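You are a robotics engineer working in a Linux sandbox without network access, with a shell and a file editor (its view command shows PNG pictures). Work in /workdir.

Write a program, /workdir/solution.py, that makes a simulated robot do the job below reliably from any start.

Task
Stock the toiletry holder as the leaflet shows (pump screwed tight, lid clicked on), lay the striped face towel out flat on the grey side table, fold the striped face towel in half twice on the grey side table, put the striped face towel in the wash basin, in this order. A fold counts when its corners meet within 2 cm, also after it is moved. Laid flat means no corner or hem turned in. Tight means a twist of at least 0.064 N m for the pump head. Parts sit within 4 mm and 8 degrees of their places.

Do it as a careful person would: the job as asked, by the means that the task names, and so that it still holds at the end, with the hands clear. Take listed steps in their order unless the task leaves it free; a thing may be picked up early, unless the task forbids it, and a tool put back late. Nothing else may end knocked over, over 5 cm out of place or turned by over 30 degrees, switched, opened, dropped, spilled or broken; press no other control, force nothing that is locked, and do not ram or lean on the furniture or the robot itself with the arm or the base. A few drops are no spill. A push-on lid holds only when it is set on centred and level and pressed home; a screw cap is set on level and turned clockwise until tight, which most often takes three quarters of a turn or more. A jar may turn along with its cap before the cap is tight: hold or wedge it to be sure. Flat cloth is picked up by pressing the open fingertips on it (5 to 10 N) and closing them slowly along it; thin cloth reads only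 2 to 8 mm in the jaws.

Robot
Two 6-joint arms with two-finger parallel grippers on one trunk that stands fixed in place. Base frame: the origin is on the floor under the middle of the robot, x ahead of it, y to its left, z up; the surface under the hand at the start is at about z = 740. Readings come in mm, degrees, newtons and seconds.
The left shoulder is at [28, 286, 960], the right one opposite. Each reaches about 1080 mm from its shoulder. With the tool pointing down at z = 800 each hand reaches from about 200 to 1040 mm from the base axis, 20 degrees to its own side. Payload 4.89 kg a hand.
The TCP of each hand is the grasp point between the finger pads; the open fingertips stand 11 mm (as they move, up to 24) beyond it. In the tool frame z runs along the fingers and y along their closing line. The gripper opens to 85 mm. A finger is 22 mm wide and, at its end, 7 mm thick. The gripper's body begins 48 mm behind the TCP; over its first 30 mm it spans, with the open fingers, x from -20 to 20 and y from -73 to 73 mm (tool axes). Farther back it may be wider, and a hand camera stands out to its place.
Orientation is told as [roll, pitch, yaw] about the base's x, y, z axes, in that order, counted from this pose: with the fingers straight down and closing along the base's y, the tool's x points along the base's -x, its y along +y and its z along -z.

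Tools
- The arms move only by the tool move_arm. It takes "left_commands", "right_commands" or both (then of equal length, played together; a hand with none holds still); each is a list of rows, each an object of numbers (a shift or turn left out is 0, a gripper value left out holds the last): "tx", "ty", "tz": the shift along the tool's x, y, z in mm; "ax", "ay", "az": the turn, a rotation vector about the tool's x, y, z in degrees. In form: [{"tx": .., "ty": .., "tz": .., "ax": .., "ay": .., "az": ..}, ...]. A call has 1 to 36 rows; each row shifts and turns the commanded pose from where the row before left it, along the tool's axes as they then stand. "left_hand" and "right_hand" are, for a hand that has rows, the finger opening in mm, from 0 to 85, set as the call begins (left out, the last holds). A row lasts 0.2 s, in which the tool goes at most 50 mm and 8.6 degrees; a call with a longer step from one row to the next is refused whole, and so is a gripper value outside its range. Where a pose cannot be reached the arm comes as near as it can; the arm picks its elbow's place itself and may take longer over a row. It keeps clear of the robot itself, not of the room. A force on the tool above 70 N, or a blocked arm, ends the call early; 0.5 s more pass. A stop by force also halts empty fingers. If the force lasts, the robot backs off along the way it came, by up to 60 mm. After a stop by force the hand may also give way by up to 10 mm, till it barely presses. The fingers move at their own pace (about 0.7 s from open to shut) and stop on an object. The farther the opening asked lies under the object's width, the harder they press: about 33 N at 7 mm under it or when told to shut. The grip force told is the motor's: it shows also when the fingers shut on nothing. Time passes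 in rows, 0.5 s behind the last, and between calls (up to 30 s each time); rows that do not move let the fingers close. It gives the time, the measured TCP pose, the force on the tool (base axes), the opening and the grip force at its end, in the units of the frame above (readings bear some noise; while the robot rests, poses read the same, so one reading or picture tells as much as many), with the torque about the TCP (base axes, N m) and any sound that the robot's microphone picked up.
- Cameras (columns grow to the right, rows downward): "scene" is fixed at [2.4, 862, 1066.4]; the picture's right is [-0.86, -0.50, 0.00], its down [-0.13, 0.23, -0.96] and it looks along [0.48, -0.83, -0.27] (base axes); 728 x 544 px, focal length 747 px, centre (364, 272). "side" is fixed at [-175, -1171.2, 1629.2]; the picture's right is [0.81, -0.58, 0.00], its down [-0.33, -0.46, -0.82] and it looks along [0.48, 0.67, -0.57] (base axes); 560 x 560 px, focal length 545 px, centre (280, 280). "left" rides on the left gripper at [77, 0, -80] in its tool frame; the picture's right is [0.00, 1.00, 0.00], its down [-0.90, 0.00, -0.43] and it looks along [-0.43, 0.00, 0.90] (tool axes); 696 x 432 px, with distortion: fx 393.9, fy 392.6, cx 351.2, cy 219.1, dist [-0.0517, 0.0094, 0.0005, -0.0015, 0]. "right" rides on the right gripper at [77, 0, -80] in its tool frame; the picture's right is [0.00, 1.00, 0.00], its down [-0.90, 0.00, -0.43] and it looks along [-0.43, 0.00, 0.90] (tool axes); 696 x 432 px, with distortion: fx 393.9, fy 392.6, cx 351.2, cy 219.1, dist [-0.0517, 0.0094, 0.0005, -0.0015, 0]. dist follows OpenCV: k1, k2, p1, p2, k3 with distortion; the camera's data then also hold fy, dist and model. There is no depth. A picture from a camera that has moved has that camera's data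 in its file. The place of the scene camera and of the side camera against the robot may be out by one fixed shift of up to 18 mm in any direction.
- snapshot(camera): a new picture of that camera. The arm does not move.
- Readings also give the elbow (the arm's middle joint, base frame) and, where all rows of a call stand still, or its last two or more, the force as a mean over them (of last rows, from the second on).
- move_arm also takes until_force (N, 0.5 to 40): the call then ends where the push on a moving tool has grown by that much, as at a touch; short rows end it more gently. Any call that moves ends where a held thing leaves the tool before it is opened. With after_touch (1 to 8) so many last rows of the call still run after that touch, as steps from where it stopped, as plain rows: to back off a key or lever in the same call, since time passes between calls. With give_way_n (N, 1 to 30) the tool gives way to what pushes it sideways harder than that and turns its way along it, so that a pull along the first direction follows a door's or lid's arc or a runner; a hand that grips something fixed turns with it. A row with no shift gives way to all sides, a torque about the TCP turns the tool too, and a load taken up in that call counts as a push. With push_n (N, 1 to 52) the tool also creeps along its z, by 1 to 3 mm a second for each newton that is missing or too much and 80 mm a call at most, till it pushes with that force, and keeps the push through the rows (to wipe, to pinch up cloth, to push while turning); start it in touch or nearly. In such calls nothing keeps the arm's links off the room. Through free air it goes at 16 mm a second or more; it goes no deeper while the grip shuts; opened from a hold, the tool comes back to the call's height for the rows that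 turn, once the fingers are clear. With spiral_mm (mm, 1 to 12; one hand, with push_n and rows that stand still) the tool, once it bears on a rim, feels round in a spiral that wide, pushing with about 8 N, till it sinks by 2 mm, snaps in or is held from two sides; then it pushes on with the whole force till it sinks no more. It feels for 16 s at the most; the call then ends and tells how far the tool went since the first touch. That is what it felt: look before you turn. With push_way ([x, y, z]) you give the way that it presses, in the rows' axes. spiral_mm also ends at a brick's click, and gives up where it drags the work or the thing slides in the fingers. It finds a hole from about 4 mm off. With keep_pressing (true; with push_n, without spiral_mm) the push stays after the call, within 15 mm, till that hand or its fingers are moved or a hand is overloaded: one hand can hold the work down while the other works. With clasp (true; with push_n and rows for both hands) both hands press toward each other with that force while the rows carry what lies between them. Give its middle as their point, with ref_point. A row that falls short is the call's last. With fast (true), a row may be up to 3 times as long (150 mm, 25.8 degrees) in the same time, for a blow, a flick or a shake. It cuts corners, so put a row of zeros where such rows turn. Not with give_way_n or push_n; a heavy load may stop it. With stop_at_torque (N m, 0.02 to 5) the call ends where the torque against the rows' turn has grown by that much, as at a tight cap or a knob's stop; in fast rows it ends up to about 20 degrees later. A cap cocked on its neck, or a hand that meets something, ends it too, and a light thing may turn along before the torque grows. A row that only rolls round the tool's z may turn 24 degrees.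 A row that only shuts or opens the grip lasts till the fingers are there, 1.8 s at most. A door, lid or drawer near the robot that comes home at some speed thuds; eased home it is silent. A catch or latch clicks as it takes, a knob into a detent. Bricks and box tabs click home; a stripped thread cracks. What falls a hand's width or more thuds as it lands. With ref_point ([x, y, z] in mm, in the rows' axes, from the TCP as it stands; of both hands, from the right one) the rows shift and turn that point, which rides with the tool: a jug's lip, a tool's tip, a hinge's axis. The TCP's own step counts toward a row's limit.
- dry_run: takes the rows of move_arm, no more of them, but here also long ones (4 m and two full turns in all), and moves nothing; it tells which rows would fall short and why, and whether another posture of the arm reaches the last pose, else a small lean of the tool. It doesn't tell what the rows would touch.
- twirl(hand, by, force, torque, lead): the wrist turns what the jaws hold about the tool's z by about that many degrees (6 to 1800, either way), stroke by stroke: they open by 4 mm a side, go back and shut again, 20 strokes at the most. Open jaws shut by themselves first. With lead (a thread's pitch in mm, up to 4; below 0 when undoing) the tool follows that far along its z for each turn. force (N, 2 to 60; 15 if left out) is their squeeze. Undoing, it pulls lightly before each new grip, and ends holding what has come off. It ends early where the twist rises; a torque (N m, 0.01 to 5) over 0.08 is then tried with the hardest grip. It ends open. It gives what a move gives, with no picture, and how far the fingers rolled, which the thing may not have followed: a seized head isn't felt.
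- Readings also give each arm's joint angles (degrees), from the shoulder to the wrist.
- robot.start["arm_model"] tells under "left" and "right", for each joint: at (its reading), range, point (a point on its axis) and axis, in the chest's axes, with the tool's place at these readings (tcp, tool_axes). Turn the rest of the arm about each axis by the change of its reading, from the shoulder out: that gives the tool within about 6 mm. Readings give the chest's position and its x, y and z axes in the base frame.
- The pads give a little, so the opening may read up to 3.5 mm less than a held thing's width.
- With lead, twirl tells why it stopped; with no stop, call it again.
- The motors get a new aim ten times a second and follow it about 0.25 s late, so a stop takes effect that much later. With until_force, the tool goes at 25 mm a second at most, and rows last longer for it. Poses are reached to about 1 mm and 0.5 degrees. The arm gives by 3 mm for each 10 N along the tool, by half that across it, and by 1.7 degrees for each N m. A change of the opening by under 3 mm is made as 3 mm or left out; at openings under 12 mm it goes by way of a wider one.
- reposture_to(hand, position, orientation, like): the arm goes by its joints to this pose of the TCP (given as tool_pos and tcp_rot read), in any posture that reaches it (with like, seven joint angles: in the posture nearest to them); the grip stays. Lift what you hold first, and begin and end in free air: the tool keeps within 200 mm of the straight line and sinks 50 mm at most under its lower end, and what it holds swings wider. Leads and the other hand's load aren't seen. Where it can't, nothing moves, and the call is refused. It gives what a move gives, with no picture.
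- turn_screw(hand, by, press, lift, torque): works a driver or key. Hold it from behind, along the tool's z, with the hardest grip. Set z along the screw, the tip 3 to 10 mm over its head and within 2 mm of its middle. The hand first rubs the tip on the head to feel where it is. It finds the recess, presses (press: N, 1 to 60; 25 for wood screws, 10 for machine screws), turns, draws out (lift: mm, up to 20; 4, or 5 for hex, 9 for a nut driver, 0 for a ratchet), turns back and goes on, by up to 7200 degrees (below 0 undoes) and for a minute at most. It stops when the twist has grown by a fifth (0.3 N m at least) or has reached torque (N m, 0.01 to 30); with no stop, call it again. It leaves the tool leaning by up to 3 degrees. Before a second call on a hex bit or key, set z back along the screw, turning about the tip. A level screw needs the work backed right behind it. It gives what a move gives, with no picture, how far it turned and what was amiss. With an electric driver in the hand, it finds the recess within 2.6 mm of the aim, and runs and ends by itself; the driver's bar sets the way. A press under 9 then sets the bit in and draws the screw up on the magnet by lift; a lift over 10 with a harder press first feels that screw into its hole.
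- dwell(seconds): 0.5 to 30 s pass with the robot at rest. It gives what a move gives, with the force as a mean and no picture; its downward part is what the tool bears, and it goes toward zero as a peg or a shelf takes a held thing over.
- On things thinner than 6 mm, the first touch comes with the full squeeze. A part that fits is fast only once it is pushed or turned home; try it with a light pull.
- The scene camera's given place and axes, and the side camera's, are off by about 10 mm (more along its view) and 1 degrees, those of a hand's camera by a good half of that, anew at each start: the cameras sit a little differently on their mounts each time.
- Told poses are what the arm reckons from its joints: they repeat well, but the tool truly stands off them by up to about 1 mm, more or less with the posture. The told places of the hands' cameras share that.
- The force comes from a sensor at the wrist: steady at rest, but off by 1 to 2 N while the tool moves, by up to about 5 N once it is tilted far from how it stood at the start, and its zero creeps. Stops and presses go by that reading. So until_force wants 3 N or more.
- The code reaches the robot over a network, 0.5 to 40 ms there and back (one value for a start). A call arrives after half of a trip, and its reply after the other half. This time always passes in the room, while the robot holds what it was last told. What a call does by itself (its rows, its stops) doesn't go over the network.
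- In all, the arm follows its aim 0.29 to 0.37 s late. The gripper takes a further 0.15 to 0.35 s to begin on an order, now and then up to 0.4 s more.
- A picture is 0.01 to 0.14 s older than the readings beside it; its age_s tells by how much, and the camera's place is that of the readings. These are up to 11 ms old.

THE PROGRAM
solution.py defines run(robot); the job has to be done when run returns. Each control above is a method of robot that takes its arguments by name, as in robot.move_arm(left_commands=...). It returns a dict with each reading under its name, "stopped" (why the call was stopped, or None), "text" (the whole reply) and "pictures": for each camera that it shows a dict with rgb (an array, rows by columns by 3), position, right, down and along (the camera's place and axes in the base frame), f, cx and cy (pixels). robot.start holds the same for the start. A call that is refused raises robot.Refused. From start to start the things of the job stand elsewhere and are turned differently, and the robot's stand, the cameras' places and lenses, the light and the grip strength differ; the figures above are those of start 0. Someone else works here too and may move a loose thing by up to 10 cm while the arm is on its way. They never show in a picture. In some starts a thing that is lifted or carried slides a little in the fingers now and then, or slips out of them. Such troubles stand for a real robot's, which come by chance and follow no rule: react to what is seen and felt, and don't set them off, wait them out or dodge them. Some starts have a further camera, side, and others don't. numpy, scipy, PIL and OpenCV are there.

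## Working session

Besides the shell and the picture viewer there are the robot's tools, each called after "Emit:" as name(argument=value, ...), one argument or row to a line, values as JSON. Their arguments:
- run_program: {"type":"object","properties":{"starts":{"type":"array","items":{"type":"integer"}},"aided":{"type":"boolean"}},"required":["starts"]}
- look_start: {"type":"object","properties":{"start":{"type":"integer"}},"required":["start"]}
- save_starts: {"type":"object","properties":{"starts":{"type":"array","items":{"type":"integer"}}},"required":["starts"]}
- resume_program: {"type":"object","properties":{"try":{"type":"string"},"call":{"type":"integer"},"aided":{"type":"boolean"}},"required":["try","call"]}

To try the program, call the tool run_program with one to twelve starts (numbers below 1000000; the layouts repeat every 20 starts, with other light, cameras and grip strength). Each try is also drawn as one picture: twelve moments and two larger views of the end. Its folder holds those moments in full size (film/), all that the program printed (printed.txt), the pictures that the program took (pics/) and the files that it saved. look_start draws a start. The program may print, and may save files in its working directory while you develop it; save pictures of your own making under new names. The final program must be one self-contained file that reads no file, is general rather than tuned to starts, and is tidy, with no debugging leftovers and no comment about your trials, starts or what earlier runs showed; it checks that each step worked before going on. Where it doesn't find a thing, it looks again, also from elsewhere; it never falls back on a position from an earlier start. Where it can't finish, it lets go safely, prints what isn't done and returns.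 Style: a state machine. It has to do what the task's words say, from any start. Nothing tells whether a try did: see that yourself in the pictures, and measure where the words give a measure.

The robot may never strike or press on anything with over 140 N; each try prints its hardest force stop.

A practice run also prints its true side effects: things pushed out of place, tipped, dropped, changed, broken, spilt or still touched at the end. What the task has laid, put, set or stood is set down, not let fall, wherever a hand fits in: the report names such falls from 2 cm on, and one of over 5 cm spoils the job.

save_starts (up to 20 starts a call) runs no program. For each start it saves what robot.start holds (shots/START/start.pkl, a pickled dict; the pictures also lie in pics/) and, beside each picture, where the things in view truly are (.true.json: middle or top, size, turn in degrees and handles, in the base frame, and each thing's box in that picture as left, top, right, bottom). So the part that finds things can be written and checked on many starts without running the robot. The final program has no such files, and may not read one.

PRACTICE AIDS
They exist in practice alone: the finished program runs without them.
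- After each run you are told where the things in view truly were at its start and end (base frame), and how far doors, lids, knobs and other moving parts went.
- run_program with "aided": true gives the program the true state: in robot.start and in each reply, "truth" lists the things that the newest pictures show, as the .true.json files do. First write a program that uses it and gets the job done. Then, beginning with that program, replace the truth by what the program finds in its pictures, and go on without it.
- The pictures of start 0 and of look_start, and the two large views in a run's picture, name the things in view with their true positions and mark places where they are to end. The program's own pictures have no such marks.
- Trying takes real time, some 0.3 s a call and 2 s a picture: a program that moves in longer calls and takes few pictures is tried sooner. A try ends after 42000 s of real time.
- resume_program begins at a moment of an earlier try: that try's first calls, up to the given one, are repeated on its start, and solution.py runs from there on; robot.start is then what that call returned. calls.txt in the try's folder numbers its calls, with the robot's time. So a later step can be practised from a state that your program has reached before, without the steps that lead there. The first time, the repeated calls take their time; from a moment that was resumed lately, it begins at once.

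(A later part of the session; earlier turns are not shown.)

```bash
cd /workdir; cat prog/55_scene.py prog/60_stock.py
```

```text
# ---------------------------------------------------------------------------------------------
# What is known about the table
# ---------------------------------------------------------------------------------------------

# How far a thing is expected to have turned about, and shifted along, three axes.
SLIDING = (0.03, 0.03, 5, 8, 8, 0.03)
ANYHOW = (10, 10, 10, 10, 10, 10)


def note(*words):
    print(*words)


class Scene:
    def __init__(self):
        self.table = self.board = None
        self.heaps = []
        self.poses = {}
        self.seated = {}  # each seated part's pose in its parent's frame
        self.fastened = set()

    def things(self, *without):
        return [(SHAPES[name], pose) for name, pose in self.poses.items() if name not in without]

    def bodies(self, *without):
        return Bodies(surroundings(self.table, self.board, self.heaps) + self.things(*without))

    def centre(self):
        """The place to look at: between the holder and the parts that are still to go into it."""
        if 'holder' not in self.poses:
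            return carry(self.table, (-140, 345, 15))
        holder = place_of(self.poses['holder'])
        loose = [place_of(self.poses[name]) for name in SEATS if name in self.poses and name not in self.seated]
        return (holder + np.mean(loose or [holder], 0)) / 2 + 20 * Z

    def riders(self, name):
        return [child for child in self.seated if SEATS[child].parent == name]

    def put(self, name, pose):
        """Notes a thing's pose; what is seated on it goes along."""
        self.poses[name] = pose
        if name in self.seated:
            self.seated[name] = inverse(self.poses[SEATS[name].parent]) @ pose
        for child in self.riders(name):
            self.put(child, pose @ self.seated[child])

    def seat(self, name, pose):
        """Notes that a part is in its seat, turned about the seat's axis as in the pose."""
        seat, parent = SEATS[name], self.poses[SEATS[name].parent]
        sunk = seat.travel * (name in self.fastened)
        self.seated[name] = shift(seat.offset - sunk * Z) @ turn(heading(parent[:3, :3].T @ pose[:3, 0]) * Z)
        self.put(name, parent @ self.seated[name])

    def agreement(self, name, pose, views, others):
        """The share of the thing's surface in sight that has its colour."""
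        points = carry(pose, SHAPES[name].shell(-0.7, 200))
        seen, right = 0, 0
        for view in views:
            pixels = view.project(points)
            free = View.read(view.clear, pixels) > 0
            if others:
                free &= ~Bodies(others).hide(points, view.eye)
            seen += free.sum()
            right += View.read(colour_mask(view, COLOURS[name]).astype(np.uint8), pixels)[free].sum()
        return (right + 5) / (seen + 10)

    def track(self, name, views):
        """Refines a thing's pose; says whether the pictures bear it out."""
        if name not in self.poses:
            return False
        others, (pose, share) = self.things(name), (None, OUT_OF_SIGHT)
        for spans in ((4, 2, 2), (12, 6, 3, 2)):
            if share < 1.5 * LEAST_SHARE[name]:
                pose, share = max((pose, share), fit(SHAPES[name], self.poses[name], views, others, spans, ANYHOW),
                                  key=share_of)
        note('  track', name, round(share, 2), round(self.agreement(name, pose, views, others), 2) if share > 0 else 0, share > 0 and (place_of(pose) - place_of(self.poses[name])).round(1))
        if share < LEAST_SHARE[name] or share < 0.6 and self.agreement(name, pose, views, others) < 0.3:
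            return False
        self.put(name, pose)
        return True

    def sits(self, name, views):
        """Whether a part is down in its seat: the pictures show it neither perched on it nor gone."""
        shape, seat, others = SHAPES[name], self.poses[name], self.things(name)
        level, share = fit(shape, seat, views, others, (4, 2, 2), SLIDING, seat[:3, :3])
        _, best = fit(shape, seat, views, others, (12, 6, 3, 2), ANYHOW)
        across = norm((carry(inverse(self.poses[SEATS[name].parent]), place_of(level)) - SEATS[name].offset)[:2])
        note('  sits', name, round(share, 2), round(best, 2), round(across, 1), round(self.agreement(name, level, views, others), 2))
        if best > share + 0.17 or share < LEAST_SHARE[name] and self.agreement(name, seat, views, others) < 0.3:
            return False
        if share > LEAST_SHARE[name] and across < 2.5:
            self.put(name, level)
        return share < 0.5 or across < 3.8

    def confirm(self, name, view, held=()):
        """Checks from close by that a thing is where it was, and splits a small difference."""
        shape, before, others = SHAPES[name], self.poses[name], self.things(name) + list(held)
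        pose, share = fit(shape, before, [view], others, (12, 6, 4), SLIDING)
        if share == OUT_OF_SIGHT:
            return True
        old, new = (carry(place, shape.shell(0, 300)) for place in (before, pose))
        seen = View.read(view.clear, view.project(old)) > 0
        aside = np.sum(norm(np.cross(new - old, unit(old - view.eye))) * seen) / max(seen.sum(), 1)
        way = place_of(pose) - place_of(before)
        note('  confirm', name, round(share, 2), round(self.agreement(name, before, [view], others), 2), round(aside, 1), way.round(1), turn_between(before, pose).round(1))
        if share < 0.35:
            return self.agreement(name, before, [view], others) > 0.35
        if norm(way) < 2.5:
            self.put(name, shift(way / 2) @ before @ turn(turn_between(before, pose) / 2))
        return aside < 4

    def locate(self, views, centre):
        """Finds the holder and all parts; returns the names of those that were not found."""
        if not self.track('holder', views) and self.search(['holder'], views, centre):
            return ['holder']
        missing = []
        for name in reversed(SEATS):
            if name in self.seated and (self.riders(name) or self.sits(name, views)):
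                continue
            self.seated.pop(name, None)
            if not self.track(name, views):
                self.poses.pop(name, None)
                missing.append(name)
        return self.search(missing, views, centre)

    def search(self, missing, views, centre):
        """Seeks things near a place and in their seats; returns the names of those that were not found."""
        finder, lost = Finder(views, centre, 260) if missing else None, set(missing)
        for name in (name for name in COLOURS if name in missing):
            pose, share = finder.find(name, self.things(name, *(self.seated if name == 'holder' else ())))
            note('  find', name, round(share, 2))
            if share > LEAST_SHARE[name]:
                self.put(name, pose)
                lost.remove(name)
        for name, seat in SEATS.items():
            if name in self.seated or seat.parent not in self.poses:
                continue
            if name in lost:
                self.poses[name] = seat_poses(name, self.poses[seat.parent])[0]
                if self.track(name, views):
                    lost.remove(name)
                else:
                    del self.poses[name]
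            if name in self.poses and self.near_seat(name):
                self.seat(name, self.poses[name])
        return [name for name in missing if name in lost]

    def near_seat(self, name):
        seat, pose = SEATS[name], self.poses[name]
        seats = seat_poses(name, self.poses[seat.parent])
        offset = carry(inverse(seats[0]), place_of(pose))
        if seat.turns is ANY_TURN:
            angle = angle_between(seats[0][:3, 2], pose[:3, 2])
        else:
            angle = min(norm(turn_between(other, pose)) for other in seats)
        if norm(offset[:2]) < 20: note('  misfit', name, offset.round(1), round(angle, 1))
        return norm(offset[:2]) < 3.5 and -4 - seat.travel < offset[2] < max(3, seat.depth / 4) and angle < 6.5

# ---------------------------------------------------------------------------------------------
# The job, as a state machine: each state does one step and returns the next state
# ---------------------------------------------------------------------------------------------

PARKED = {'left': tool_pose((450, 380, 1080)), 'right': tool_pose((420, -520, 1100))}
ROUND_VIEWS = ((-90, 10), (0, -10), (0, 45), (90, 10))
TIGHT = 0.11  # N m, well over what the task asks


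def clicked(sounds):
    return 'snap' in sounds or 'click' in sounds


class Stocking:
    """The states that stock the holder, all with the left hand."""

    def __init__(self, robot):
        self.hands, self.scene = Hands(robot), Scene()
        self.arm = self.hands.arms['left']
        self.part = self.grasp = self.goal = self.origin = None
        self.holding = self.direct = False
        self.shunned = []

    def move(self, *poses, **options):
        """A move that nothing should stop."""
        stopped = self.hands.go(*poses, **options)
        if stopped:
            raise Setback(f'the hand was stopped: {stopped}')

    def fly(self, opening=85.0, **goals):
        """Moves empty hands between poses high above the things."""
        ways = {hand: self.hands.arms[hand].sweep(self.hands.pose(hand), goal, 4) for hand, goal in goals.items()}
        if self.hands.follow(ways, step=130, twist=24, rest=2, fast=True, opening=opening):
            raise Setback('a hand was stopped on its way')

    def travel(self, goal, opening=None):
        """Brings the left hand, and the part that it holds, over everything in its way."""
        start, bodies = self.hands.pose(), self.scene.bodies(self.holding and self.part)
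        points = hand_points(round(max(self.hands.width(), opening or 0) / 5) * 5)
        if self.holding:
            points = np.vstack([points, carry(inverse(self.grasp.tool), SHAPES[self.part].shell(0, 200))])
        wanted = min(15, *(bodies.gaps(carry(pose, points)).min() - 2 for pose in (start, goal)))
        count = 2 + int(max(norm(place_of(goal) - place_of(start)) / 25, norm(turn_between(start, goal)) / 12))
        for level in [0, *(max(start[2, 3], goal[2, 3]) + np.arange(0, 200, 25))]:
            first, last = (raised(pose, max(level - pose[2, 3], 0)) for pose in (start, goal))
            way = self.arm.sweep(first, last, count)
            if all(bodies.gaps(carry(pose, points)).min() > wanted for pose in way):
                break
        way = [first] * int(first[2, 3] > start[2, 3] + 1) + way[1:-1:2] + [last] + [goal] * int(last[2, 3] > goal[2, 3] + 1)
        pace = {} if self.holding else {'step': 90, 'twist': 22, 'fast': True}
        self.move(*way, rest=2, opening=opening, **pace)
        if not self.hands.arrived(goal):
            raise Setback('the hand fell short of its goal')

    def rise(self, hand='left', height=960.0):
        pose = self.hands.pose(hand)
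        if pose[2, 3] < height - 5:
            self.hands.go(raised(pose, height - pose[2, 3]), hand=hand)

    def look_round(self, centre, distance=370, stances=ROUND_VIEWS, hand='left'):
        views = []
        for yaw, pitch in stances[::-1] if self.hands.wrist(hand) > 0 else stances:
            poses = (viewpoint(centre, distance, yaw * part, pitch * part + 25 * (1 - part)) for part in (1, 0.6, 0.3, 0))
            pose = next((pose for pose in poses if self.hands.arms[hand].strain(pose) < math.inf), None)
            if pose is not None:
                self.fly(**{hand: pose})
                views.append(self.hands.snapshot(hand))
        return views

    def map_table(self):
        scene = self.scene
        self.fly(right=raised(self.hands.pose('right'), 40))
        self.fly(right=PARKED['right'])
        views = self.look_round(vec(540, -20, TABLE_TOP), 480, [(-70, 10), (0, 10), (70, 10)])
        near_views = self.look_round(vec(470, 300, TABLE_TOP), 520, [(0, 25)])
        scene.table, _ = find_table(views + near_views)
        centre = scene.centre()
        near_views += self.look_round(centre)
        views += near_views
        self.hands.calibrate('left', views)
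        scene.table, _ = find_table(views)
        scene.poses['leaflet'] = find_leaflet(views, scene.table)
        heaps = [(find_heap(views, scene.table, colour), height) for colour, height in ((GREEN, 112), (YELLOW, 70))]
        scene.heaps = [(*heap, height) for heap, height in heaps if heap]
        missing = scene.locate(near_views, centre)
        found = find_board(near_views, scene.table, scene.things())
        if found is None:
            raise Setback('the board was not found')
        scene.board, scene.poses['stand'] = found
        note('mapped', len(views), missing)
        return 'survey' if missing else self.choose_step()

    def survey(self):
        """Looks at all the parts; for any that is not to be seen, looks from other places too."""
        self.rise()
        centre = self.scene.centre()
        views = self.look_round(centre)
        self.hands.calibrate('left', views)
        missing = self.scene.locate(views, centre)
        for x, y in ((-220, 380), (-140, 170), (-10, 345), (-200, -100)):
            if missing:
                centre = carry(self.scene.table, (x, y, 15))
                missing = self.scene.search(missing, self.look_round(centre, 330), centre)
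        if missing:
            raise Setback('not found: ' + ', '.join(missing))
        self.scene.fastened &= set(self.scene.seated)
        return self.choose_step()

    def choose_step(self):
        """The state for the leaflet's first step that is not done."""
        for name in SEATS:
            self.part = name
            if name not in self.scene.seated:
                return 'take'
            if SEATS[name].travel and name not in self.scene.fastened:
                return 'screw' if name == 'pump' else 'press'
        return 'map_towel'

    def plan_shift(self, name, useful):
        """Plans to move a part to a handy place on the board; says whether there is a way."""
        bodies, pose = self.scene.bodies(name), self.scene.poses[name]
        picks = picks_of(self.arm, bodies, name, pose, HOLDS[name] + SHIFTING_HOLDS[name], self.shunned)
        picks = list(itertools.islice(picks, 40))
        for place in handy_places(bodies, name, pose, self.scene.board) if picks else ():
            cost, grasp, goal = plan_move(self.arm, bodies, pose, picks, [place])
            if grasp and useful(place):
                self.part, self.grasp, self.goal = name, grasp, goal
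                note('shift', name, round(cost, 1), grasp.width, place_of(place), round(heading(place[:3, 2])))
                return True
        return False

    def plan(self):
        """Plans to bring the part to its seat; else to a handier place; else to clear its neighbour away."""
        scene, name = self.scene, self.part
        bodies, pose = scene.bodies(name), scene.poses[name]
        seats = seat_poses(name, scene.poses[SEATS[name].parent])

        def to_seat(start):
            picks = picks_of(self.arm, bodies, name, start, HOLDS[name], self.shunned)
            return plan_move(self.arm, bodies, start, picks, seats, STARTING_TURN * (name == 'pump'))

        cost, self.grasp, self.goal = to_seat(pose)
        self.direct = not (cost > 11 and self.plan_shift(name, lambda place: to_seat(place)[0] < min(cost - 4, 13)))
        if self.grasp is None:
            self.direct = False
            in_the_way = (other for other in SEATS if other != name and other not in scene.seated and
                          any(picks_of(self.arm, scene.bodies(name, other), name, pose, HOLDS[name] + SHIFTING_HOLDS[name])))
            if not any(self.plan_shift(other, lambda place: norm(place_of(place) - place_of(pose)) > 110)
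                       for other in in_the_way):
                raise Setback(f'there is no way to take the {name}')
        note('plan', self.part, round(cost, 1), self.direct, self.grasp.width, self.grasp.opening, round(lean(pose @ self.grasp.tool)), round(lean(self.goal @ self.grasp.tool)))

    def take(self):
        """Looks at the part from close by, closes the fingers on it and lifts it."""
        self.plan()
        hands, scene, name, grasp = self.hands, self.scene, self.part, self.grasp
        before = scene.poses[name]
        self.shunned.append(before @ grasp.tool)
        self.travel(backed(before @ grasp.tool, BACK_OFF), grasp.opening)
        if not scene.confirm(name, hands.snapshot()):
            self.shunned.pop()
            raise Setback(f'the {name} is not where it was')
        tool = scene.poses[name] @ grasp.tool
        self.move(backed(tool, 30))
        if hands.go(tool, step=5, until_force=6) and norm(place_of(hands.pose()) - place_of(tool)) > 2.5:
            raise Setback(f'the fingers met something on the way to the {name}')
        width = hands.grip(grasp.width - 8)
        note('  grip', width, hands.readings['left_grip_force'], hands.force(), carry(inverse(tool), place_of(hands.pose())))
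        if not -4.5 < width - grasp.width < 3:
            raise Setback(f'the fingers did not close on the {name} as planned')
        self.origin, self.holding, hands.sounds = hands.pose(), True, ''
        scene.seated.pop(name, None)
        self.grasp = grasp._replace(tool=inverse(scene.poses.pop(name)) @ self.origin)
        self.move(raised(self.origin, BACK_OFF), step=20, rest=1)
        return 'bring' if self.direct else 'put_aside'

    def held_pose(self):
        return self.hands.pose() @ inverse(self.grasp.tool)

    def check_hold(self, view):
        """Sees whether the part has slid down in the fingers."""
        shape, tool, expected = SHAPES[self.part], view.tool, self.held_pose()
        others, across = self.scene.things(), tool[:3, 1]
        level = unit(np.cross(across, -Z))
        axes = np.column_stack([level, across, np.cross(level, across)])
        _, share = fit(shape, expected, [view], others, (10,), (0.03, 0.03, 0.3, 0.1, 0.2, 0.1), axes)
        note('  hold', round(share, 2), self.hands.width())
        if share == OUT_OF_SIGHT or share > 0.55:
            return
        guesses = [shift(slide * axes[:, 2]) @ expected for slide in (2, 5, 8, 12)]
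        pose, best = max((fit(shape, guess, [view], others, (14, 10), (0.03, 0.3, 0.3, 0.1, 0.2, 5), axes)
                          for guess in guesses), key=share_of)
        note('    moved?', round(best, 2), (axes.T @ expected[:3, :3] @ turn_between(expected, pose)).round(1), (axes.T @ (place_of(pose) - place_of(expected))).round(1))
        if best > max(share + 0.2, 0.6):
            self.grasp = self.grasp._replace(tool=inverse(pose) @ tool)

    def bring(self):
        """Carries the part over its seat, and makes sure of both."""
        hands, scene, name = self.hands, self.scene, self.part
        seat = SEATS[name]
        seated = inverse(scene.poses[seat.parent]) @ self.goal

        def over(height):
            return scene.poses[seat.parent] @ seated @ shift(height * Z) @ self.grasp.tool

        clear = seat.depth - SHAPES[name].low[2] + 18
        self.travel(over(clear))
        view = hands.snapshot()
        self.check_hold(view)
        if not scene.confirm('bottle' if name == 'pump' else 'holder', view, [(SHAPES[name], self.held_pose())]):
            raise Setback('the holder is not where it was')
        if hands.go(over(clear), over(seat.depth + 5), step=5, until_force=5):
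            raise Setback(f'the {name} met something above its seat')
        self.goal = scene.poses[seat.parent] @ seated
        return 'seat'

    def height_over_goal(self):
        return carry(inverse(self.goal), place_of(self.held_pose()))[2]

    def push(self, force, rows=3, **options):
        """Pushes the held part along its seat's axis."""
        way = self.hands.pose()[:3, :3].T @ -self.goal[:3, 2]
        return self.hands.send({'left': [STILL] * rows}, push_n=force, push_way=way.tolist(), **options)

    def seat(self):
        """Lowers the part into its seat, feeling round for it if the part stops on the rim."""
        hands, name = self.hands, self.part
        margin = max(3, SEATS[name].depth / 3)
        touched = hands.go(self.goal @ shift(-9 * Z) @ self.grasp.tool, step=2, until_force=4)
        note('  seat', bool(touched), round(self.height_over_goal(), 1), hands.force())
        if not touched:
            raise Setback(f'the {name} found no seat')
        if self.height_over_goal() > margin and name != 'soap':
            self.push(8, spiral_mm=5)
            note('  spiral', round(self.height_over_goal(), 1), carry(inverse(self.goal), place_of(self.held_pose())), hands.force(), hands.readings['text'][:200])
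            if self.height_over_goal() > margin + 1.5:
                raise Setback(f'the {name} does not go into its seat')
        if name == 'pump':
            pump = self.held_pose() @ shift(-1.5 * Z)
            hands.go(*(pump @ turn(-STARTING_TURN * part * Z) @ self.grasp.tool for part in np.linspace(0, 1, 6)))
            note('  started', hands.force(), hands.moment(), hands.readings['stopped'])
        self.release()
        self.scene.seat(name, self.scene.poses[name])
        self.shunned = []
        return 'survey'

    def release(self):
        if self.holding:
            self.scene.poses[self.part], self.holding = self.held_pose(), False
        self.hands.grip(self.grasp.width + 10)
        self.move(backed(self.hands.pose(), BACK_OFF), step=20)

    def set_down(self, tool):
        """Lowers the held part from above the tool's pose until it rests, and lets it go."""
        self.move(raised(tool, 16), step=15)
        self.hands.go(raised(tool, -12), step=2.5, until_force=3.5)
        self.release()

    def put_aside(self):
        self.travel(raised(self.goal @ self.grasp.tool, 40))
        self.check_hold(self.hands.snapshot())
        self.set_down(self.goal @ self.grasp.tool)
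        self.shunned = []
        return 'survey'

    def screw(self):
        """Turns the pump from above by half turns, so that its nozzle stays between the fingers."""
        hands, scene = self.hands, self.scene
        holder = scene.poses['holder']
        axis = frame(holder[:3, :3], carry(scene.poses['bottle'], (0, 0, 77 + finger_reach(29))))
        home = axis @ tool_pose((0, 0, 0), 90 - heading(holder[:3, 0]))
        stroke = 210 - (120 - heading(scene.poses['pump'][:3, 1])) % 180
        start = home @ turn((180 - stroke) * Z)
        self.travel(backed(start, BACK_OFF), 52)
        if not scene.confirm('holder', hands.snapshot()):
            raise Setback('the holder is not where it was')
        if hands.go(start, step=5, until_force=6):
            raise Setback('the fingers met something on the way to the pump')
        turned, tight = 0.0, False
        while not tight and turned < 1300:
            self.move(*self.arm.sweep(hands.pose(), start, 4), twist=22, fast=True, rest=1)
            if not 25 < hands.grip(21) < 32:
                raise Setback('the fingers did not close on the collar of the pump')
            wrist = hands.wrist()
            tight = self.tighten(wrist - stroke, 10.0 if turned + stroke < 600 else 4.0)
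            turned += wrist - hands.wrist()
            note('  stroke', round(turned), tight, carry(inverse(start), place_of(hands.pose())), hands.force(), hands.moment())
            hands.grip(52)
            start, stroke = home, 180
        self.move(backed(hands.pose(), BACK_OFF), step=20)
        if tight:
            scene.fastened.add('pump')
        scene.seat('pump', scene.poses['pump'] @ turn(-turned * Z))
        return 'survey' if tight else 'take'

    def tighten(self, last_wrist, pace):
        """Turns the held collar until the wrist is at an angle; says whether it got tight on the way."""
        hands = self.hands
        zero = hands.moment()[2]
        while hands.wrist() > last_wrist + 5:
            rows = [{'az': pace}] * math.ceil((hands.wrist() - last_wrist) / pace - 0.4)
            if hands.send({'left': rows}, push_n=5, stop_at_torque=0.08) is None:
                break
            twists = []
            while len(twists) < 2 or twists[-1] > 0.04 and len(twists) < 10:
                hands.send({'left': [{'az': 3.0}]})
                twists.append(hands.moment()[2] - zero)
                note('    step', hands.wrist(), round(twists[-1], 2))
                if sum(twists[-2:]) > 2 * TIGHT:
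                    return True
        return False

    def press(self):
        """Presses the lid with the fingertips on both sides of its spout, until it is heard to click."""
        hands, scene = self.hands, self.scene
        self.goal = lid = scene.poses['lid']
        bodies = scene.bodies('lid', 'beaker')
        tools = [lid @ tool_pose((0, 0, 10.8 + finger_reach(33)), yaw) for yaw in ANY_TURN]
        tool = min(tools, key=lambda tool: pose_cost(self.arm, bodies, tool, 33, 33))
        self.travel(backed(tool, 45), 33)
        if not scene.confirm('lid', hands.snapshot()):
            raise Setback('the lid is not where it was')
        self.move(backed(tool, 12))
        if not hands.go(backed(tool, -6), step=3, until_force=4):
            raise Setback('the fingers did not find the lid')
        for force in (12, 20, 30, 40, 50):
            if not clicked(hands.sounds):
                self.push(force, 4)
                note('  press', force, hands.force(), carry(inverse(tool), place_of(hands.pose())), hands.sounds)
        self.move(backed(tool, 45), step=15, opening=38)
        if not clicked(hands.sounds):
            return 'take'
        scene.fastened.add('lid')
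        scene.seat('lid', lid)
        return 'survey'

    def recover(self):
        """After a setback: puts back what the hand still holds, and draws the hand away."""
        hands = self.hands
        if self.holding and hands.width() > self.grasp.width - 4.5:
            hands.go(raised(hands.pose(), 60), step=20)
            self.travel(raised(self.origin, 45))
            self.set_down(self.origin)
        elif hands.pose()[2, 3] < 950:
            self.holding = False
            hands.grip(hands.width() + 12)
            hands.go(backed(hands.pose(), 45), step=15)
        self.holding = False
        return 'survey' if self.scene.board is not None else 'map_table'
```

```bash
cd /workdir; cat dev_tail.py x.py tl.py tc.py t8.py t10.py; cat prog/20_vision.py
```

```text
import json as _json, time as _time, pickle as _pickle, os as _os, traceback as _tb
np.set_printoptions(suppress=True,precision=2,linewidth=200)
class Rec:
    def __init__(s, robot):
        s._r = robot; s.start = robot.start; s.Refused = robot.Refused; s.n = 0
        s.f = open('log.jsonl', 'w'); s._w('start', {}, robot.start, 0)
    def _w(s, name, k, r, dt):
        d = {a: b for a, b in r.items() if a not in ('pictures',)}
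        d['cams'] = {c: {a: np.asarray(b).tolist() for a, b in p.items() if a != 'rgb'} for c, p in r.get('pictures', {}).items()}
        s.f.write(_json.dumps(dict(n=s.n, name=name, args=k, dt=dt, reply=d), default=lambda o: np.asarray(o).tolist()) + '\n'); s.f.flush()
    def __getattr__(s, name):
        def f(**k):
            t = _time.time(); s.n += 1
            r = getattr(s._r, name)(**k); s._w(name, k, r, _time.time() - t); return r
        return f
_log=open('notes.txt','w')
def note(*w):
    print(*w,file=_log,flush=True)
def _plain(o):
    if isinstance(o,Grasp): return ('Grasp',tuple(o))
    return o
def save_state(job,state,robot):
    d={k:_plain(v) for k,v in vars(job).items() if k not in('hands','scene','arm','towel')}
    _pickle.dump(dict(state=state,job=d,scene=vars(job.scene),readings={k:v for k,v in job.hands.readings.items() if k!='pictures'},mounts=job.hands.mounts,start={k:v for k,v in job._start.items() if k!='pictures'}),open(f'state_{robot.n:03d}_{state}.pkl','wb'))
def load_state(cls,robot,path):
    d=_pickle.load(open(path,'rb'));now=robot.start;robot.start=d['start'];job=cls(robot)
    for k,v in d['job'].items(): setattr(job,k,Grasp(*v[1]) if isinstance(v,tuple) and v and isinstance(v[0],str) and v[0]=='Grasp' else v)
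    vars(job.scene).update(d['scene']);job.hands.readings.update(d['readings']);job.hands.mounts=d['mounts'];job._start=d['start']
    return job,d['state']

_KEYS={(535, 169): 0, (660, 285): 1, (493, 363): 2, (611, 295): 3, (718, 284): 4, (497, 396): 5, (516, 468): 6, (681, 388): 7, (501, 251): 8, (586, 368): 9, (588, 474): 10, (525, 387): 11, (627, 376): 12, (495, 263): 13, (481, 350): 14, (569, 350): 15, (592, 470): 16, (578, 392): 17, (674, 280): 18, (646, 462): 19}
def layout(robot):
    p=robot.start['left_tool_pos'];return min(_KEYS.items(),key=lambda k:abs(k[0][0]-p[0])+abs(k[0][1]-p[1]))[1]
def loop(job,robot,state,until=('done',),most=4):
    setbacks=0
    while state not in until:
        save_state(job,state,robot);note('==',state,job.part,robot.n,job.hands.readings['time'])
        try: state=getattr(job,state)()
        except Setback as e:
            print(state,e);note('!!',e);setbacks+=1;P['split']=False
            if setbacks>=most or state in('stow','finish','fold_short'):break
            if job.holders(): job.let_go(job.holders())
            state='spread'
        except Exception as e:
            note(_tb.format_exc());print(state,repr(e));break
        if state in('take','screw','press') or state=='survey' and 'holder' in job.scene.poses: state='map_towel'
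    save_state(job,state,robot)
# lay(open,tilt,h,ease) long flop1 drop1(open,tilt,h,rise) short flop2 drop2 stow
V={0:((24,0,5,4),(44,14,0),28,(24,0,14,95),(44,14,0),26,(24,0,24,145),(50,14,0)),
1:((36,0,5,4),(44,14,0),28,(40,0,14,95),(44,14,0),26,(40,0,24,145),(50,14,15)),
2:((24,20,8,4),(44,14,0),28,(24,0,20,95),(50,18,0),28,(30,0,24,145),(60,16,12)),
3:((24,0,10,1),(44,14,0),28,(24,20,18,95),(50,18,0),28,(30,20,28,145),(50,14,0)),
4:((36,0,10,1),(40,16,0),28,(24,0,14,80),(36,8,6),20,(24,0,24,145),(50,14,15)),
5:((24,0,5,1),(40,16,0),28,(24,0,20,110),(40,10,10),22,(24,0,24,160),(60,16,12)),
7:((24,20,8,1),(48,14,0),30,(30,0,14,95),(44,12,12),24,(24,0,24,130),(60,22,8)),
8:((36,20,10,4),(48,14,0),30,(30,0,20,80),(44,12,12),24,(30,20,28,145),(70,22,12)),
11:((24,0,15,4),(44,14,4),26,(24,0,14,110),(50,14,10),26,(30,0,24,145),(50,14,15)),
14:((24,0,5,8),(44,14,4),26,(24,20,18,80),(50,14,10),26,(30,0,30,130),(60,22,8)),
16:((36,0,15,1),(36,20,0),28,(24,0,14,95),(40,20,0),28,(30,0,24,160),(70,22,12)),
17:((24,30,12,4),(44,18,0),32,(30,20,20,95),(44,18,0),30,(30,20,28,145),(40,12,15))}
def run(robot):
    v=V[layout(robot)]
    P.update(lay=v[0],long=Pinch(*v[1]),flop1=v[2],drop1=v[3],short=Pinch(*v[4]),flop2=v[5],drop2=v[6],stow=Pinch(*v[7]))
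    robot=Rec(robot);job=Job(robot);job._start={k:v for k,v in robot.start.items() if k!='pictures'}
    loop(job,robot,'map_table')
import json,sys,numpy as np
run=sys.argv[1];a,b=int(sys.argv[2]),int(sys.argv[3])
for l in open(f'runs/{run}/log.jsonl'):
    d=json.loads(l);r=d['reply']
    if a<=d['n']<=b and d['name']!='snapshot':
        t=[t for t in r.get('truth',[]) if t['name']=='striped face towel']
        f=lambda p:f'({p[0]:.0f},{p[1]:.0f},{p[2]-740:.0f})'
        n=max(len(v) for k,v in d['args'].items() if 'commands' in k)
        print(d['n'],n,''.join(k[0] for k in d['args'] if 'commands' not in k),*(f(r[h+'_tool_pos'])+f"{r[h+'_grip_width']:.1f}/{np.linalg.norm(r[h+'_ft_force']):.0f}" for h in('left','right')),'|',*(map(f,t[0]['own_corners']) if t else ''),(r['stopped'] or '')[11:58])
import sys,devlib,numpy as np
np.set_printoptions(suppress=True,precision=0,linewidth=200)
for run in sys.argv[1:]:
    print('---',run);last=None
    for d in devlib.load(run):
        t=d['truth'].get('striped face towel')
        if not t: continue
        c=np.array(t['own_corners'])
        if last is not None and np.abs(c-last).max()<1.5: continue
        last=c
        print(d['n'],d['cam'][0],' '.join(f'({p[0]:.0f},{p[1]:.0f},{p[2]-740:.0f})' for p in c),t.get('lies_open'),round(t.get('top_z',740)-740))
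from t10 import *
import sys,re
def picture(o,t,H=170,W=250,sc=1,k=0,mid=None):
    mid=o.middle if mid is None else mid
    g=np.stack(np.meshgrid(-np.arange(-H,H,1./sc),-np.arange(-W,W,1./sc),[0.],indexing='ij'),-1)[:,:,0]+[mid[0],mid[1],743]
    ims=[cv2.remap(v.rgb[:,:,::-1],v.project(g).astype(np.float32),None,cv2.INTER_CUBIC) for v in o.views[:2]]
    im=ims[0]
    if k==2 and len(ims)>1: im[:,int(W*sc):]=ims[1][:,int(W*sc):]
    if k==1: im=ims[-1]
    U=lambda q:(int(round(sc*(W-(q[1]-mid[1])))),int(round(sc*(H-(q[0]-mid[0])))))
    for p in o.points[::3]: cv2.circle(im,U(p),0,(255,0,0),-1)
    if t:
        for i,c in enumerate(t['own_corners']): cv2.circle(im,U(c),3,(0,255,0),1);cv2.putText(im,f'{c[2]-740:.0f}',U(c),0,.4,(0,255,0))
    return im,U
def states(run,names):
    return [(m[1],int(m[2])) for m in (re.match(r'== (\w+) \w+ (\d+)',l) for l in open(f'runs/{run}/notes.txt')) if m and m[1] in names]
def shown(run,n,**k):
    j=job_at(run,n);V,D=views_at(j,run,n+1);o=j.outline(V)
    t=next((d['truth']['striped face towel'] for d in D if 'striped face towel' in d['truth']),None)
    im,U=picture(o,t,**k)
    cv2.putText(im,f'{run[4:]} {n} u{o.unevenness():.1f} {t and t["lies_open"]}',(5,15),0,.5,(255,255,255))
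    return im
if __name__=='__main__':
    lib.note=lambda *a:None
    ims=[]
    for a in sys.argv[2:]:
        st,lo,hi=map(int,a.split(':'));run=f'{sys.argv[1]}_start{st}'
        for name,n in states(run,('spread',))[lo:hi]: ims.append(shown(run,n,k=2))
    cv2.imwrite('v/a.png',grid(ims,4))
from dv import *
import lib,types
lib.note=print
class R: pass
def job_at(run,n):
    s=state(run,n);r=R();r.start=s['start'];j=Job(r);vars(j.scene).update(s['scene']);j.spot=s['job']['spot'];j.hands.mounts=s['mounts'];return j
def views_at(j,run,n,k=2):
    D=[d for d in devlib.load(run) if d['n']>=n][:k]
    V=[View(d['pic'],rpy_pose(d['reading'],d['cam']),d['reading'][d['cam']+'_grip_width'],j.hands.mounts[d['cam']]) for d in D]
    face = [(0, y, z) for y in np.linspace(-222, 222, 9) for z in np.linspace(0, 310, 9)]
    for v in V: v.blank(carry(j.scene.poses['leaflet'], face))
    return V,D
if __name__=='__main__':
  for st,n in ((0,36),(3,36),(11,36),(16,36),(2,65),(5,65),(16,52),(14,52),(3,52),(0,52),(11,52)):
    run=f'017_start{st}';j=job_at(run,n+1);V,D=views_at(j,run,n)
    t=time.time();o=j.outline(V);tips,tools=j.choose_tips(o)
    print(st,n,o.whole,round(time.time()-t,2),{h:(tips[h].place[:2].round().tolist(),round(heading(tools[h][:3,1])-90),round(j.clearance(h,tools[h],40))) for h in tips})

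# ---------------------------------------------------------------------------------------------
# Pictures, and fitting shapes to their edges
# ---------------------------------------------------------------------------------------------

OUT_OF_SIGHT = -1.0  # in place of the share of a thing's edges that were found


class View:
    """A hand camera's picture. `mount` is the camera's true pose, in its told axes, from the TCP."""

    def __init__(self, picture, tool, opening, mount=None):
        self.rgb = np.ascontiguousarray(picture['rgb'], np.uint8)
        self.focal = vec(picture['f'], picture.get('fy', picture['f']))
        self.centre = vec(picture['cx'], picture['cy'])
        self.lens = np.array(picture.get('dist', np.zeros(5)), float)
        self.told = frame(np.transpose([picture[k] for k in ('right', 'down', 'along')]), place_of(tool))
        self.mount = shift(carry(inverse(self.told), picture['position'])) if mount is None else mount
        self.tool, self.opening = tool, opening
        self.size = vec(*self.rgb.shape[1::-1])

    @property
    def pose(self):
        return self.told @ self.mount

    @property
    def eye(self):
        return place_of(self.pose)

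    def project(self, points):
        local = carry(inverse(self.pose), points)
        x, y = (np.clip(local[..., k] / np.maximum(local[..., 2], 1), -1.5, 1.5) for k in (0, 1))
        k1, k2, p1, p2, k3 = self.lens
        r2 = x * x + y * y
        gain = 1 + r2 * (k1 + r2 * (k2 + r2 * k3))
        return self.centre + self.focal * np.stack([x * gain + 2 * p1 * x * y + p2 * (r2 + 2 * x * x),
                                                    y * gain + 2 * p2 * x * y + p1 * (r2 + 2 * y * y)], -1)

    def rays(self, pixels):
        """Directions of sight in the camera's axes."""
        matrix = np.array([[self.focal[0], 0, self.centre[0]], [0, self.focal[1], self.centre[1]], Z])
        flat = cv2.undistortPoints(np.asarray(pixels, float).reshape(-1, 1, 2), matrix, self.lens)[:, 0]
        return np.column_stack([flat, np.ones(len(flat))])

    def on_level(self, pixels, height):
        rays = self.rays(pixels) @ self.pose[:3, :3].T
        return self.eye + rays * (height - self.eye[2]) / np.minimum(rays[:, 2:], -1e-3)

    def clear(self):
        """The pixels that the camera's own fingers and the picture's border leave free."""
        mask = np.zeros(self.rgb.shape[:2], np.uint8)
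        mask[3:-3, 3:-3] = 1
        signs = np.array(list(itertools.product((-1, 1), repeat=3)))
        for prism in hand_shape(self.opening, camera=False).prisms[2:]:
            corners = self.project(carry(self.tool, prism[:3] + signs * (prism[3:6] + 1.0)))
            cv2.fillConvexPoly(mask, cv2.convexHull(corners.round().astype(np.int32)), 0)
        return mask

    def blank(self, points):
        """Takes a thing's convex outline out of the free pixels."""
        ahead = points[carry(inverse(self.pose), points)[:, 2] > 20]
        if len(ahead) > 2:
            cv2.fillConvexPoly(self.clear, cv2.convexHull(self.project(ahead).round().astype(np.int32)), 0)

    def slopes(self):
        image = cv2.GaussianBlur(self.rgb.astype(np.float32), (0, 0), 0.6)
        return [cv2.Scharr(image, cv2.CV_32F, *order, scale=1 / 32) for order in ((1, 0), (0, 1))]

    @staticmethod
    def read(image, pixels):
        """The image's values at any array of pixels; zero outside."""
        flat = pixels.reshape(-1, 2).astype(np.float32)
        grid = np.vstack([flat, np.zeros((256 - len(flat) % 256, 2), np.float32)]).reshape(-1, 256, 2)
        values = cv2.remap(image, grid, None, cv2.INTER_LINEAR)
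        return values.reshape(-1, *image.shape[2:])[:len(flat)].reshape(pixels.shape[:-1] + image.shape[2:])

    def edges_near(self, pixels, normals, span):
        """Offsets and strengths (0 to 1) of the edges that cross each pixel's normal."""
        offsets = np.arange(-span - 1, span + 1.5)
        line = pixels[:, None] + offsets[:, None] * normals[:, None]
        gx, gy = (self.read(slope, line) for slope in self.slopes)
        nx, ny = normals[:, 0, None, None], normals[:, 1, None, None]
        across, along = norm(gx * nx + gy * ny), norm(gy * nx - gx * ny)
        before, peak, after = across[:, :-2], across[:, 1:-1], across[:, 2:]
        contrast = np.maximum(peak - 1.5 * along[:, 1:-1], 0) * (peak > before) * (peak >= after)
        between = 0.5 * (after - before) / np.maximum(2 * peak - before - after, 1e-3)
        return offsets[1:-1] + np.clip(between, -0.5, 0.5), contrast ** 2 / (contrast ** 2 + 8.0 ** 2)


def calibrate(views):
    """Finds the camera's true mount: the rays to a feature seen in two pictures have to meet."""
    sift = cv2.SIFT_create(1500, contrastThreshold=0.02)
    features = []
    for view in views:
        grey = cv2.cvtColor(view.rgb, cv2.COLOR_RGB2GRAY)
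        points, marks = sift.detectAndCompute(grey, cv2.erode(view.clear, np.ones((15, 15))))
        features.append((view.rays(np.array([p.pt for p in points]) - 0.25), marks))
    matches = [(i, j, *features[i][0][best.queryIdx], *features[j][0][best.trainIdx])
               for i, j in itertools.combinations(range(len(views)), 2)
               for best, second in cv2.BFMatcher().knnMatch(features[i][1], features[j][1], k=2)
               if best.distance < 0.7 * second.distance]
    matches = np.array(matches)
    told = np.array([view.told for view in views])

    def mount(values):
        return shift(values[3:]) @ turn(values[:3])

    def misses(values):
        first, second = ((told @ mount(values))[matches[:, k].astype(int)] for k in (0, 1))
        a = np.einsum('nij,nj->ni', first[:, :3, :3], matches[:, 2:5])
        b = np.einsum('nij,nj->ni', second[:, :3, :3], matches[:, 5:8])
        base = second[:, :3, 3] - first[:, :3, 3]
        spread = np.hypot(norm(np.cross(a, base)), norm(np.cross(b, base))) + 1e-9
        return views[0].focal[0] * np.sum(np.cross(a, b) * base, 1) / spread

    values = vec(0, 0, 0, *place_of(views[0].mount))
    for scale in (8, 3, 1, 0.5):
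        values = least_squares(misses, values, loss='cauchy', f_scale=scale).x
    return mount(values)


def share_of(result):
    return result[1]


def edge_samples(shape, pose, view, bodies, span):
    """For the shape's visible edges: how they move in the picture with its pose, and the edges found."""
    points, along = shape.outline(carry(inverse(pose), view.eye))
    points, along = carry(pose, points), along @ pose[:3, :3].T
    seen = View.read(view.clear, view.project(points)) > 0
    seen[seen] = ~bodies.hide(points[seen], view.eye)
    points, along = points[seen], along[seen]
    pixels = view.project(points)
    tangents = unit(view.project(points + along) - pixels)
    normals = np.column_stack([-tangents[:, 1], tangents[:, 0]])
    moves = np.column_stack([np.sum((view.project(points + axis) - pixels) * normals, 1) for axis in (X, Y, Z)])
    turns = np.radians(np.cross(points - carry(pose, shape.middle), moves))
    return (np.hstack([turns, moves]), *view.edges_near(pixels, normals, span))


def fit(shape, pose, views, others=(), spans=(8, 4, 2), give=(20, 20, 20, 30, 30, 30), axes=np.eye(3)):
    """Moves a shape onto the pictures' edges; returns its pose and the share of its edges found.

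    `give` is how far it is expected to turn about and shift along `axes`.
    """
    both = np.kron(np.eye(2), axes)
    stiffness = both @ np.diag(4.0 / np.square(give)) @ both.T
    moved, share = np.zeros(6), 0.0
    for span in spans:
        bodies = Bodies([(shape, pose), *others])
        samples = [edge_samples(shape, pose, view, bodies, span) for view in views]
        effect, offsets, strengths = (np.vstack(rows) for rows in zip(*samples))
        if len(effect) < 15:
            return pose, OUT_OF_SIGHT
        step = np.zeros(6)
        for blur in np.geomspace(span / 2, max(span / 5, 0.6), 10):
            votes = strengths * np.exp(-0.5 * ((offsets - (effect @ step)[:, None]) / blur) ** 2)
            total = votes.sum(1) + 0.2
            weight = votes.sum(1) / total / blur ** 2
            pull = (votes * offsets).sum(1) / total / blur ** 2
            step = np.linalg.solve(effect.T @ (weight[:, None] * effect) + stiffness,
                                   effect.T @ pull - stiffness @ moved)
        share = votes.max(1).mean()
        moved += step
        pose = shift(step[3:]) @ turn(step[:3], carry(pose, shape.middle)) @ pose
    return pose, share
```

```bash
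cd /workdir; ls runs | tr '\n' ' '; echo; cat runs/018_start3/notes.txt | tail -42; python3 - <<'E'
import json
L=[json.loads(l) for l in open('runs/018_start3/log.jsonl')]
print([t for t in L[-1]['reply'].get('truth',[]) if 'towel' in t['name']])
print(sum(d['dt'] for d in L), L[-1]['reply'].get('time'))
E
ls runs/018_start3/pics | tail -30 | tr '\n' ' '
```

```text
002_start0 003_start0 004_start0 004_start1 004_start2 004_start3 005_start2 006_start12 006_start15 006_start16 006_start17 006_start2 006_start4 006_start6 006_start9 007_start0 007_start10 007_start13 007_start14 007_start18 007_start19 007_start3 007_start4 007_start6 007_start7 007_start8 007_start9 008_start10 008_start6 009_start10 010_start10 011_start10 012_start0 013_start0 013_start10 013_start18 013_start6 014_start0 014_start1 014_start10 014_start11 014_start12 014_start15 014_start16 014_start17 014_start18 014_start2 014_start4 014_start5 015_start21 015_start22 015_start23 015_start25 015_start27 015_start28 015_start29 015_start31 015_start32 015_start35 015_start36 015_start37 016_start0 017_start0 017_start1 017_start11 017_start14 017_start16 017_start17 017_start2 017_start3 017_start4 017_start5 017_start7 017_start8 018_start0 018_start1 018_start11 018_start14 018_start16 018_start17 018_start2 018_start3 018_start4 018_start5 018_start7 018_start8 
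  hover left [[2.8, -0.3]]
  hover right [[5.1, 3.8]]
  pinched [(2.4, [2.3, -1.8, -0.9]), (2.7, [0.8, 0.2, -0.8])]
== lay bottle 101 156.4
  taut 399 [ 0.2 -2.7  0. ] [ 0.3  1.9 -0.7] 2.4 2.4
  let go [(2.4, [406.9, 57.4, 775.2], [0.2, -2.0, 0.0]), (2.4, [407.7, -340.6, 775.3], [0.6, 2.1, 1.1])]
== spread bottle 106 168.6
  towel True 120831.0 [[388.9, 66.7], [387.4, -348.7], [664.6, -352.6], [680.5, 161.9]] 68.5
  tips [(387.0, -349.0, 42, True), (665.0, -353.0, 136, True), (673.0, 162.0, -113, False), (389.0, 67.0, -41, True)]
  chosen {'left': (389.0, 67.0, 49), 'right': (387.0, -349.0, -48)}
  hover left [[2.8, -1.2]]
  hover right [[4.5, 2.8]]
  pinched [(2.4, [1.3, -1.5, -0.6]), (2.7, [0.7, 1.3, -0.5])]
== lay bottle 121 184.1
  taut 398 [ 0.5 -2.8 -0.5] [ 0.7  2.5 -0.3] 2.4 2.4
  let go [(2.4, [406.8, 56.7, 775.0], [0.2, -3.1, 0.9]), (2.4, [406.3, -342.2, 776.8], [1.1, 2.7, -0.1])]
== spread bottle 126 196.4
  towel True 116474.5 [[389.5, 62.1], [382.7, -352.8], [658.4, -356.0], [668.8, 66.4]] 9.0
== fold_long bottle 131 200.3
  towel True 116359.0 [[389.5, 61.6], [382.8, -353.2], [658.4, -356.0], [668.5, 63.9]] 8.7
  clear [25, 25]
  hover left [[-2.6, -1.9]]
  hover right [[-0.6, 0.0]]
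  pinched [(5.7, [0.5, -0.8, 4.8]), (4.1, [-0.4, 0.4, 4.7])]
  mate left [389.5   61.56] [20.78  3.94]
  mate right [ 382.82 -353.18] [15.06 -3.17]
  let go [(5.7, [430.1, 49.6, 781.5], [0.4, -1.2, 1.4]), (4.1, [418.2, -340.8, 780.6], [0.5, 1.7, 0.6])]
== fold_short bottle 152 226.4
  towel True 58479.5 [[399.4, 66.2], [388.3, -355.4], [532.3, -357.0], [541.6, 65.5]] 80.0
  clear [25]
  hover left [[2.6, -2.2]]
  pinched [(8.1, [0.7, 0.6, 8.5])]
  mate left [ 388.32 -355.35] [ 2.53 19.79]
  let go [(7.6, [455.3, -317.4, 790.9], [0.0, 0.3, 0.0])]
== stow bottle 172 252.7
  towel True 28791.5 [[390.2, -131.9], [392.2, -359.5], [532.2, -347.1], [537.2, -148.9]] 128.4
  basin [ 513.28 -509.53  740.02] -0.2481920379706105 0.4728825031962787
  hover right [[8.4, 23.9], [7.4, -2.0]]
  pinched [(8.1, [1.8, -1.0, 14.7])]
  let go [(7.3, [622.6, -511.8, 786.4], [-1.1, -0.4, 3.0])]
== finish bottle 189 281.2
  pushed None [ 0.2 -1.5 -0.1]
[{'name': 'striped face towel', 'centre': [534.0, -421.0, 757.0], 'corners': [[437.0, -352.0, 754.0], [438.0, -504.0, 774.0], [636.0, -481.0, 771.0], [637.0, -352.0, 752.0]], 'top_z': 778.0, 'own_corners': [[435.0, -355.0, 760.0], [435.0, -375.0, 748.0], [437.0, -352.0, 754.0], [415.0, -393.0, 747.0]], 'lies_open': 0.27}]
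2126.9456086158752 None
162_right.json 162_right.png 173_left.json 173_left.png 174_right.json 174_right.png 183_left.json 183_left.png 184_right.json 184_right.png 186_left.json 186_left.png 196_left.json 196_left.png 204_left.json 204_left.png 205_right.json 205_right.png 207_right.json 207_right.png 209_right.json 209_right.png 216_scene.json 216_scene.png 221_right.json 221_right.png 223_right.json 223_right.png 231_right.json 231_right.png 
```

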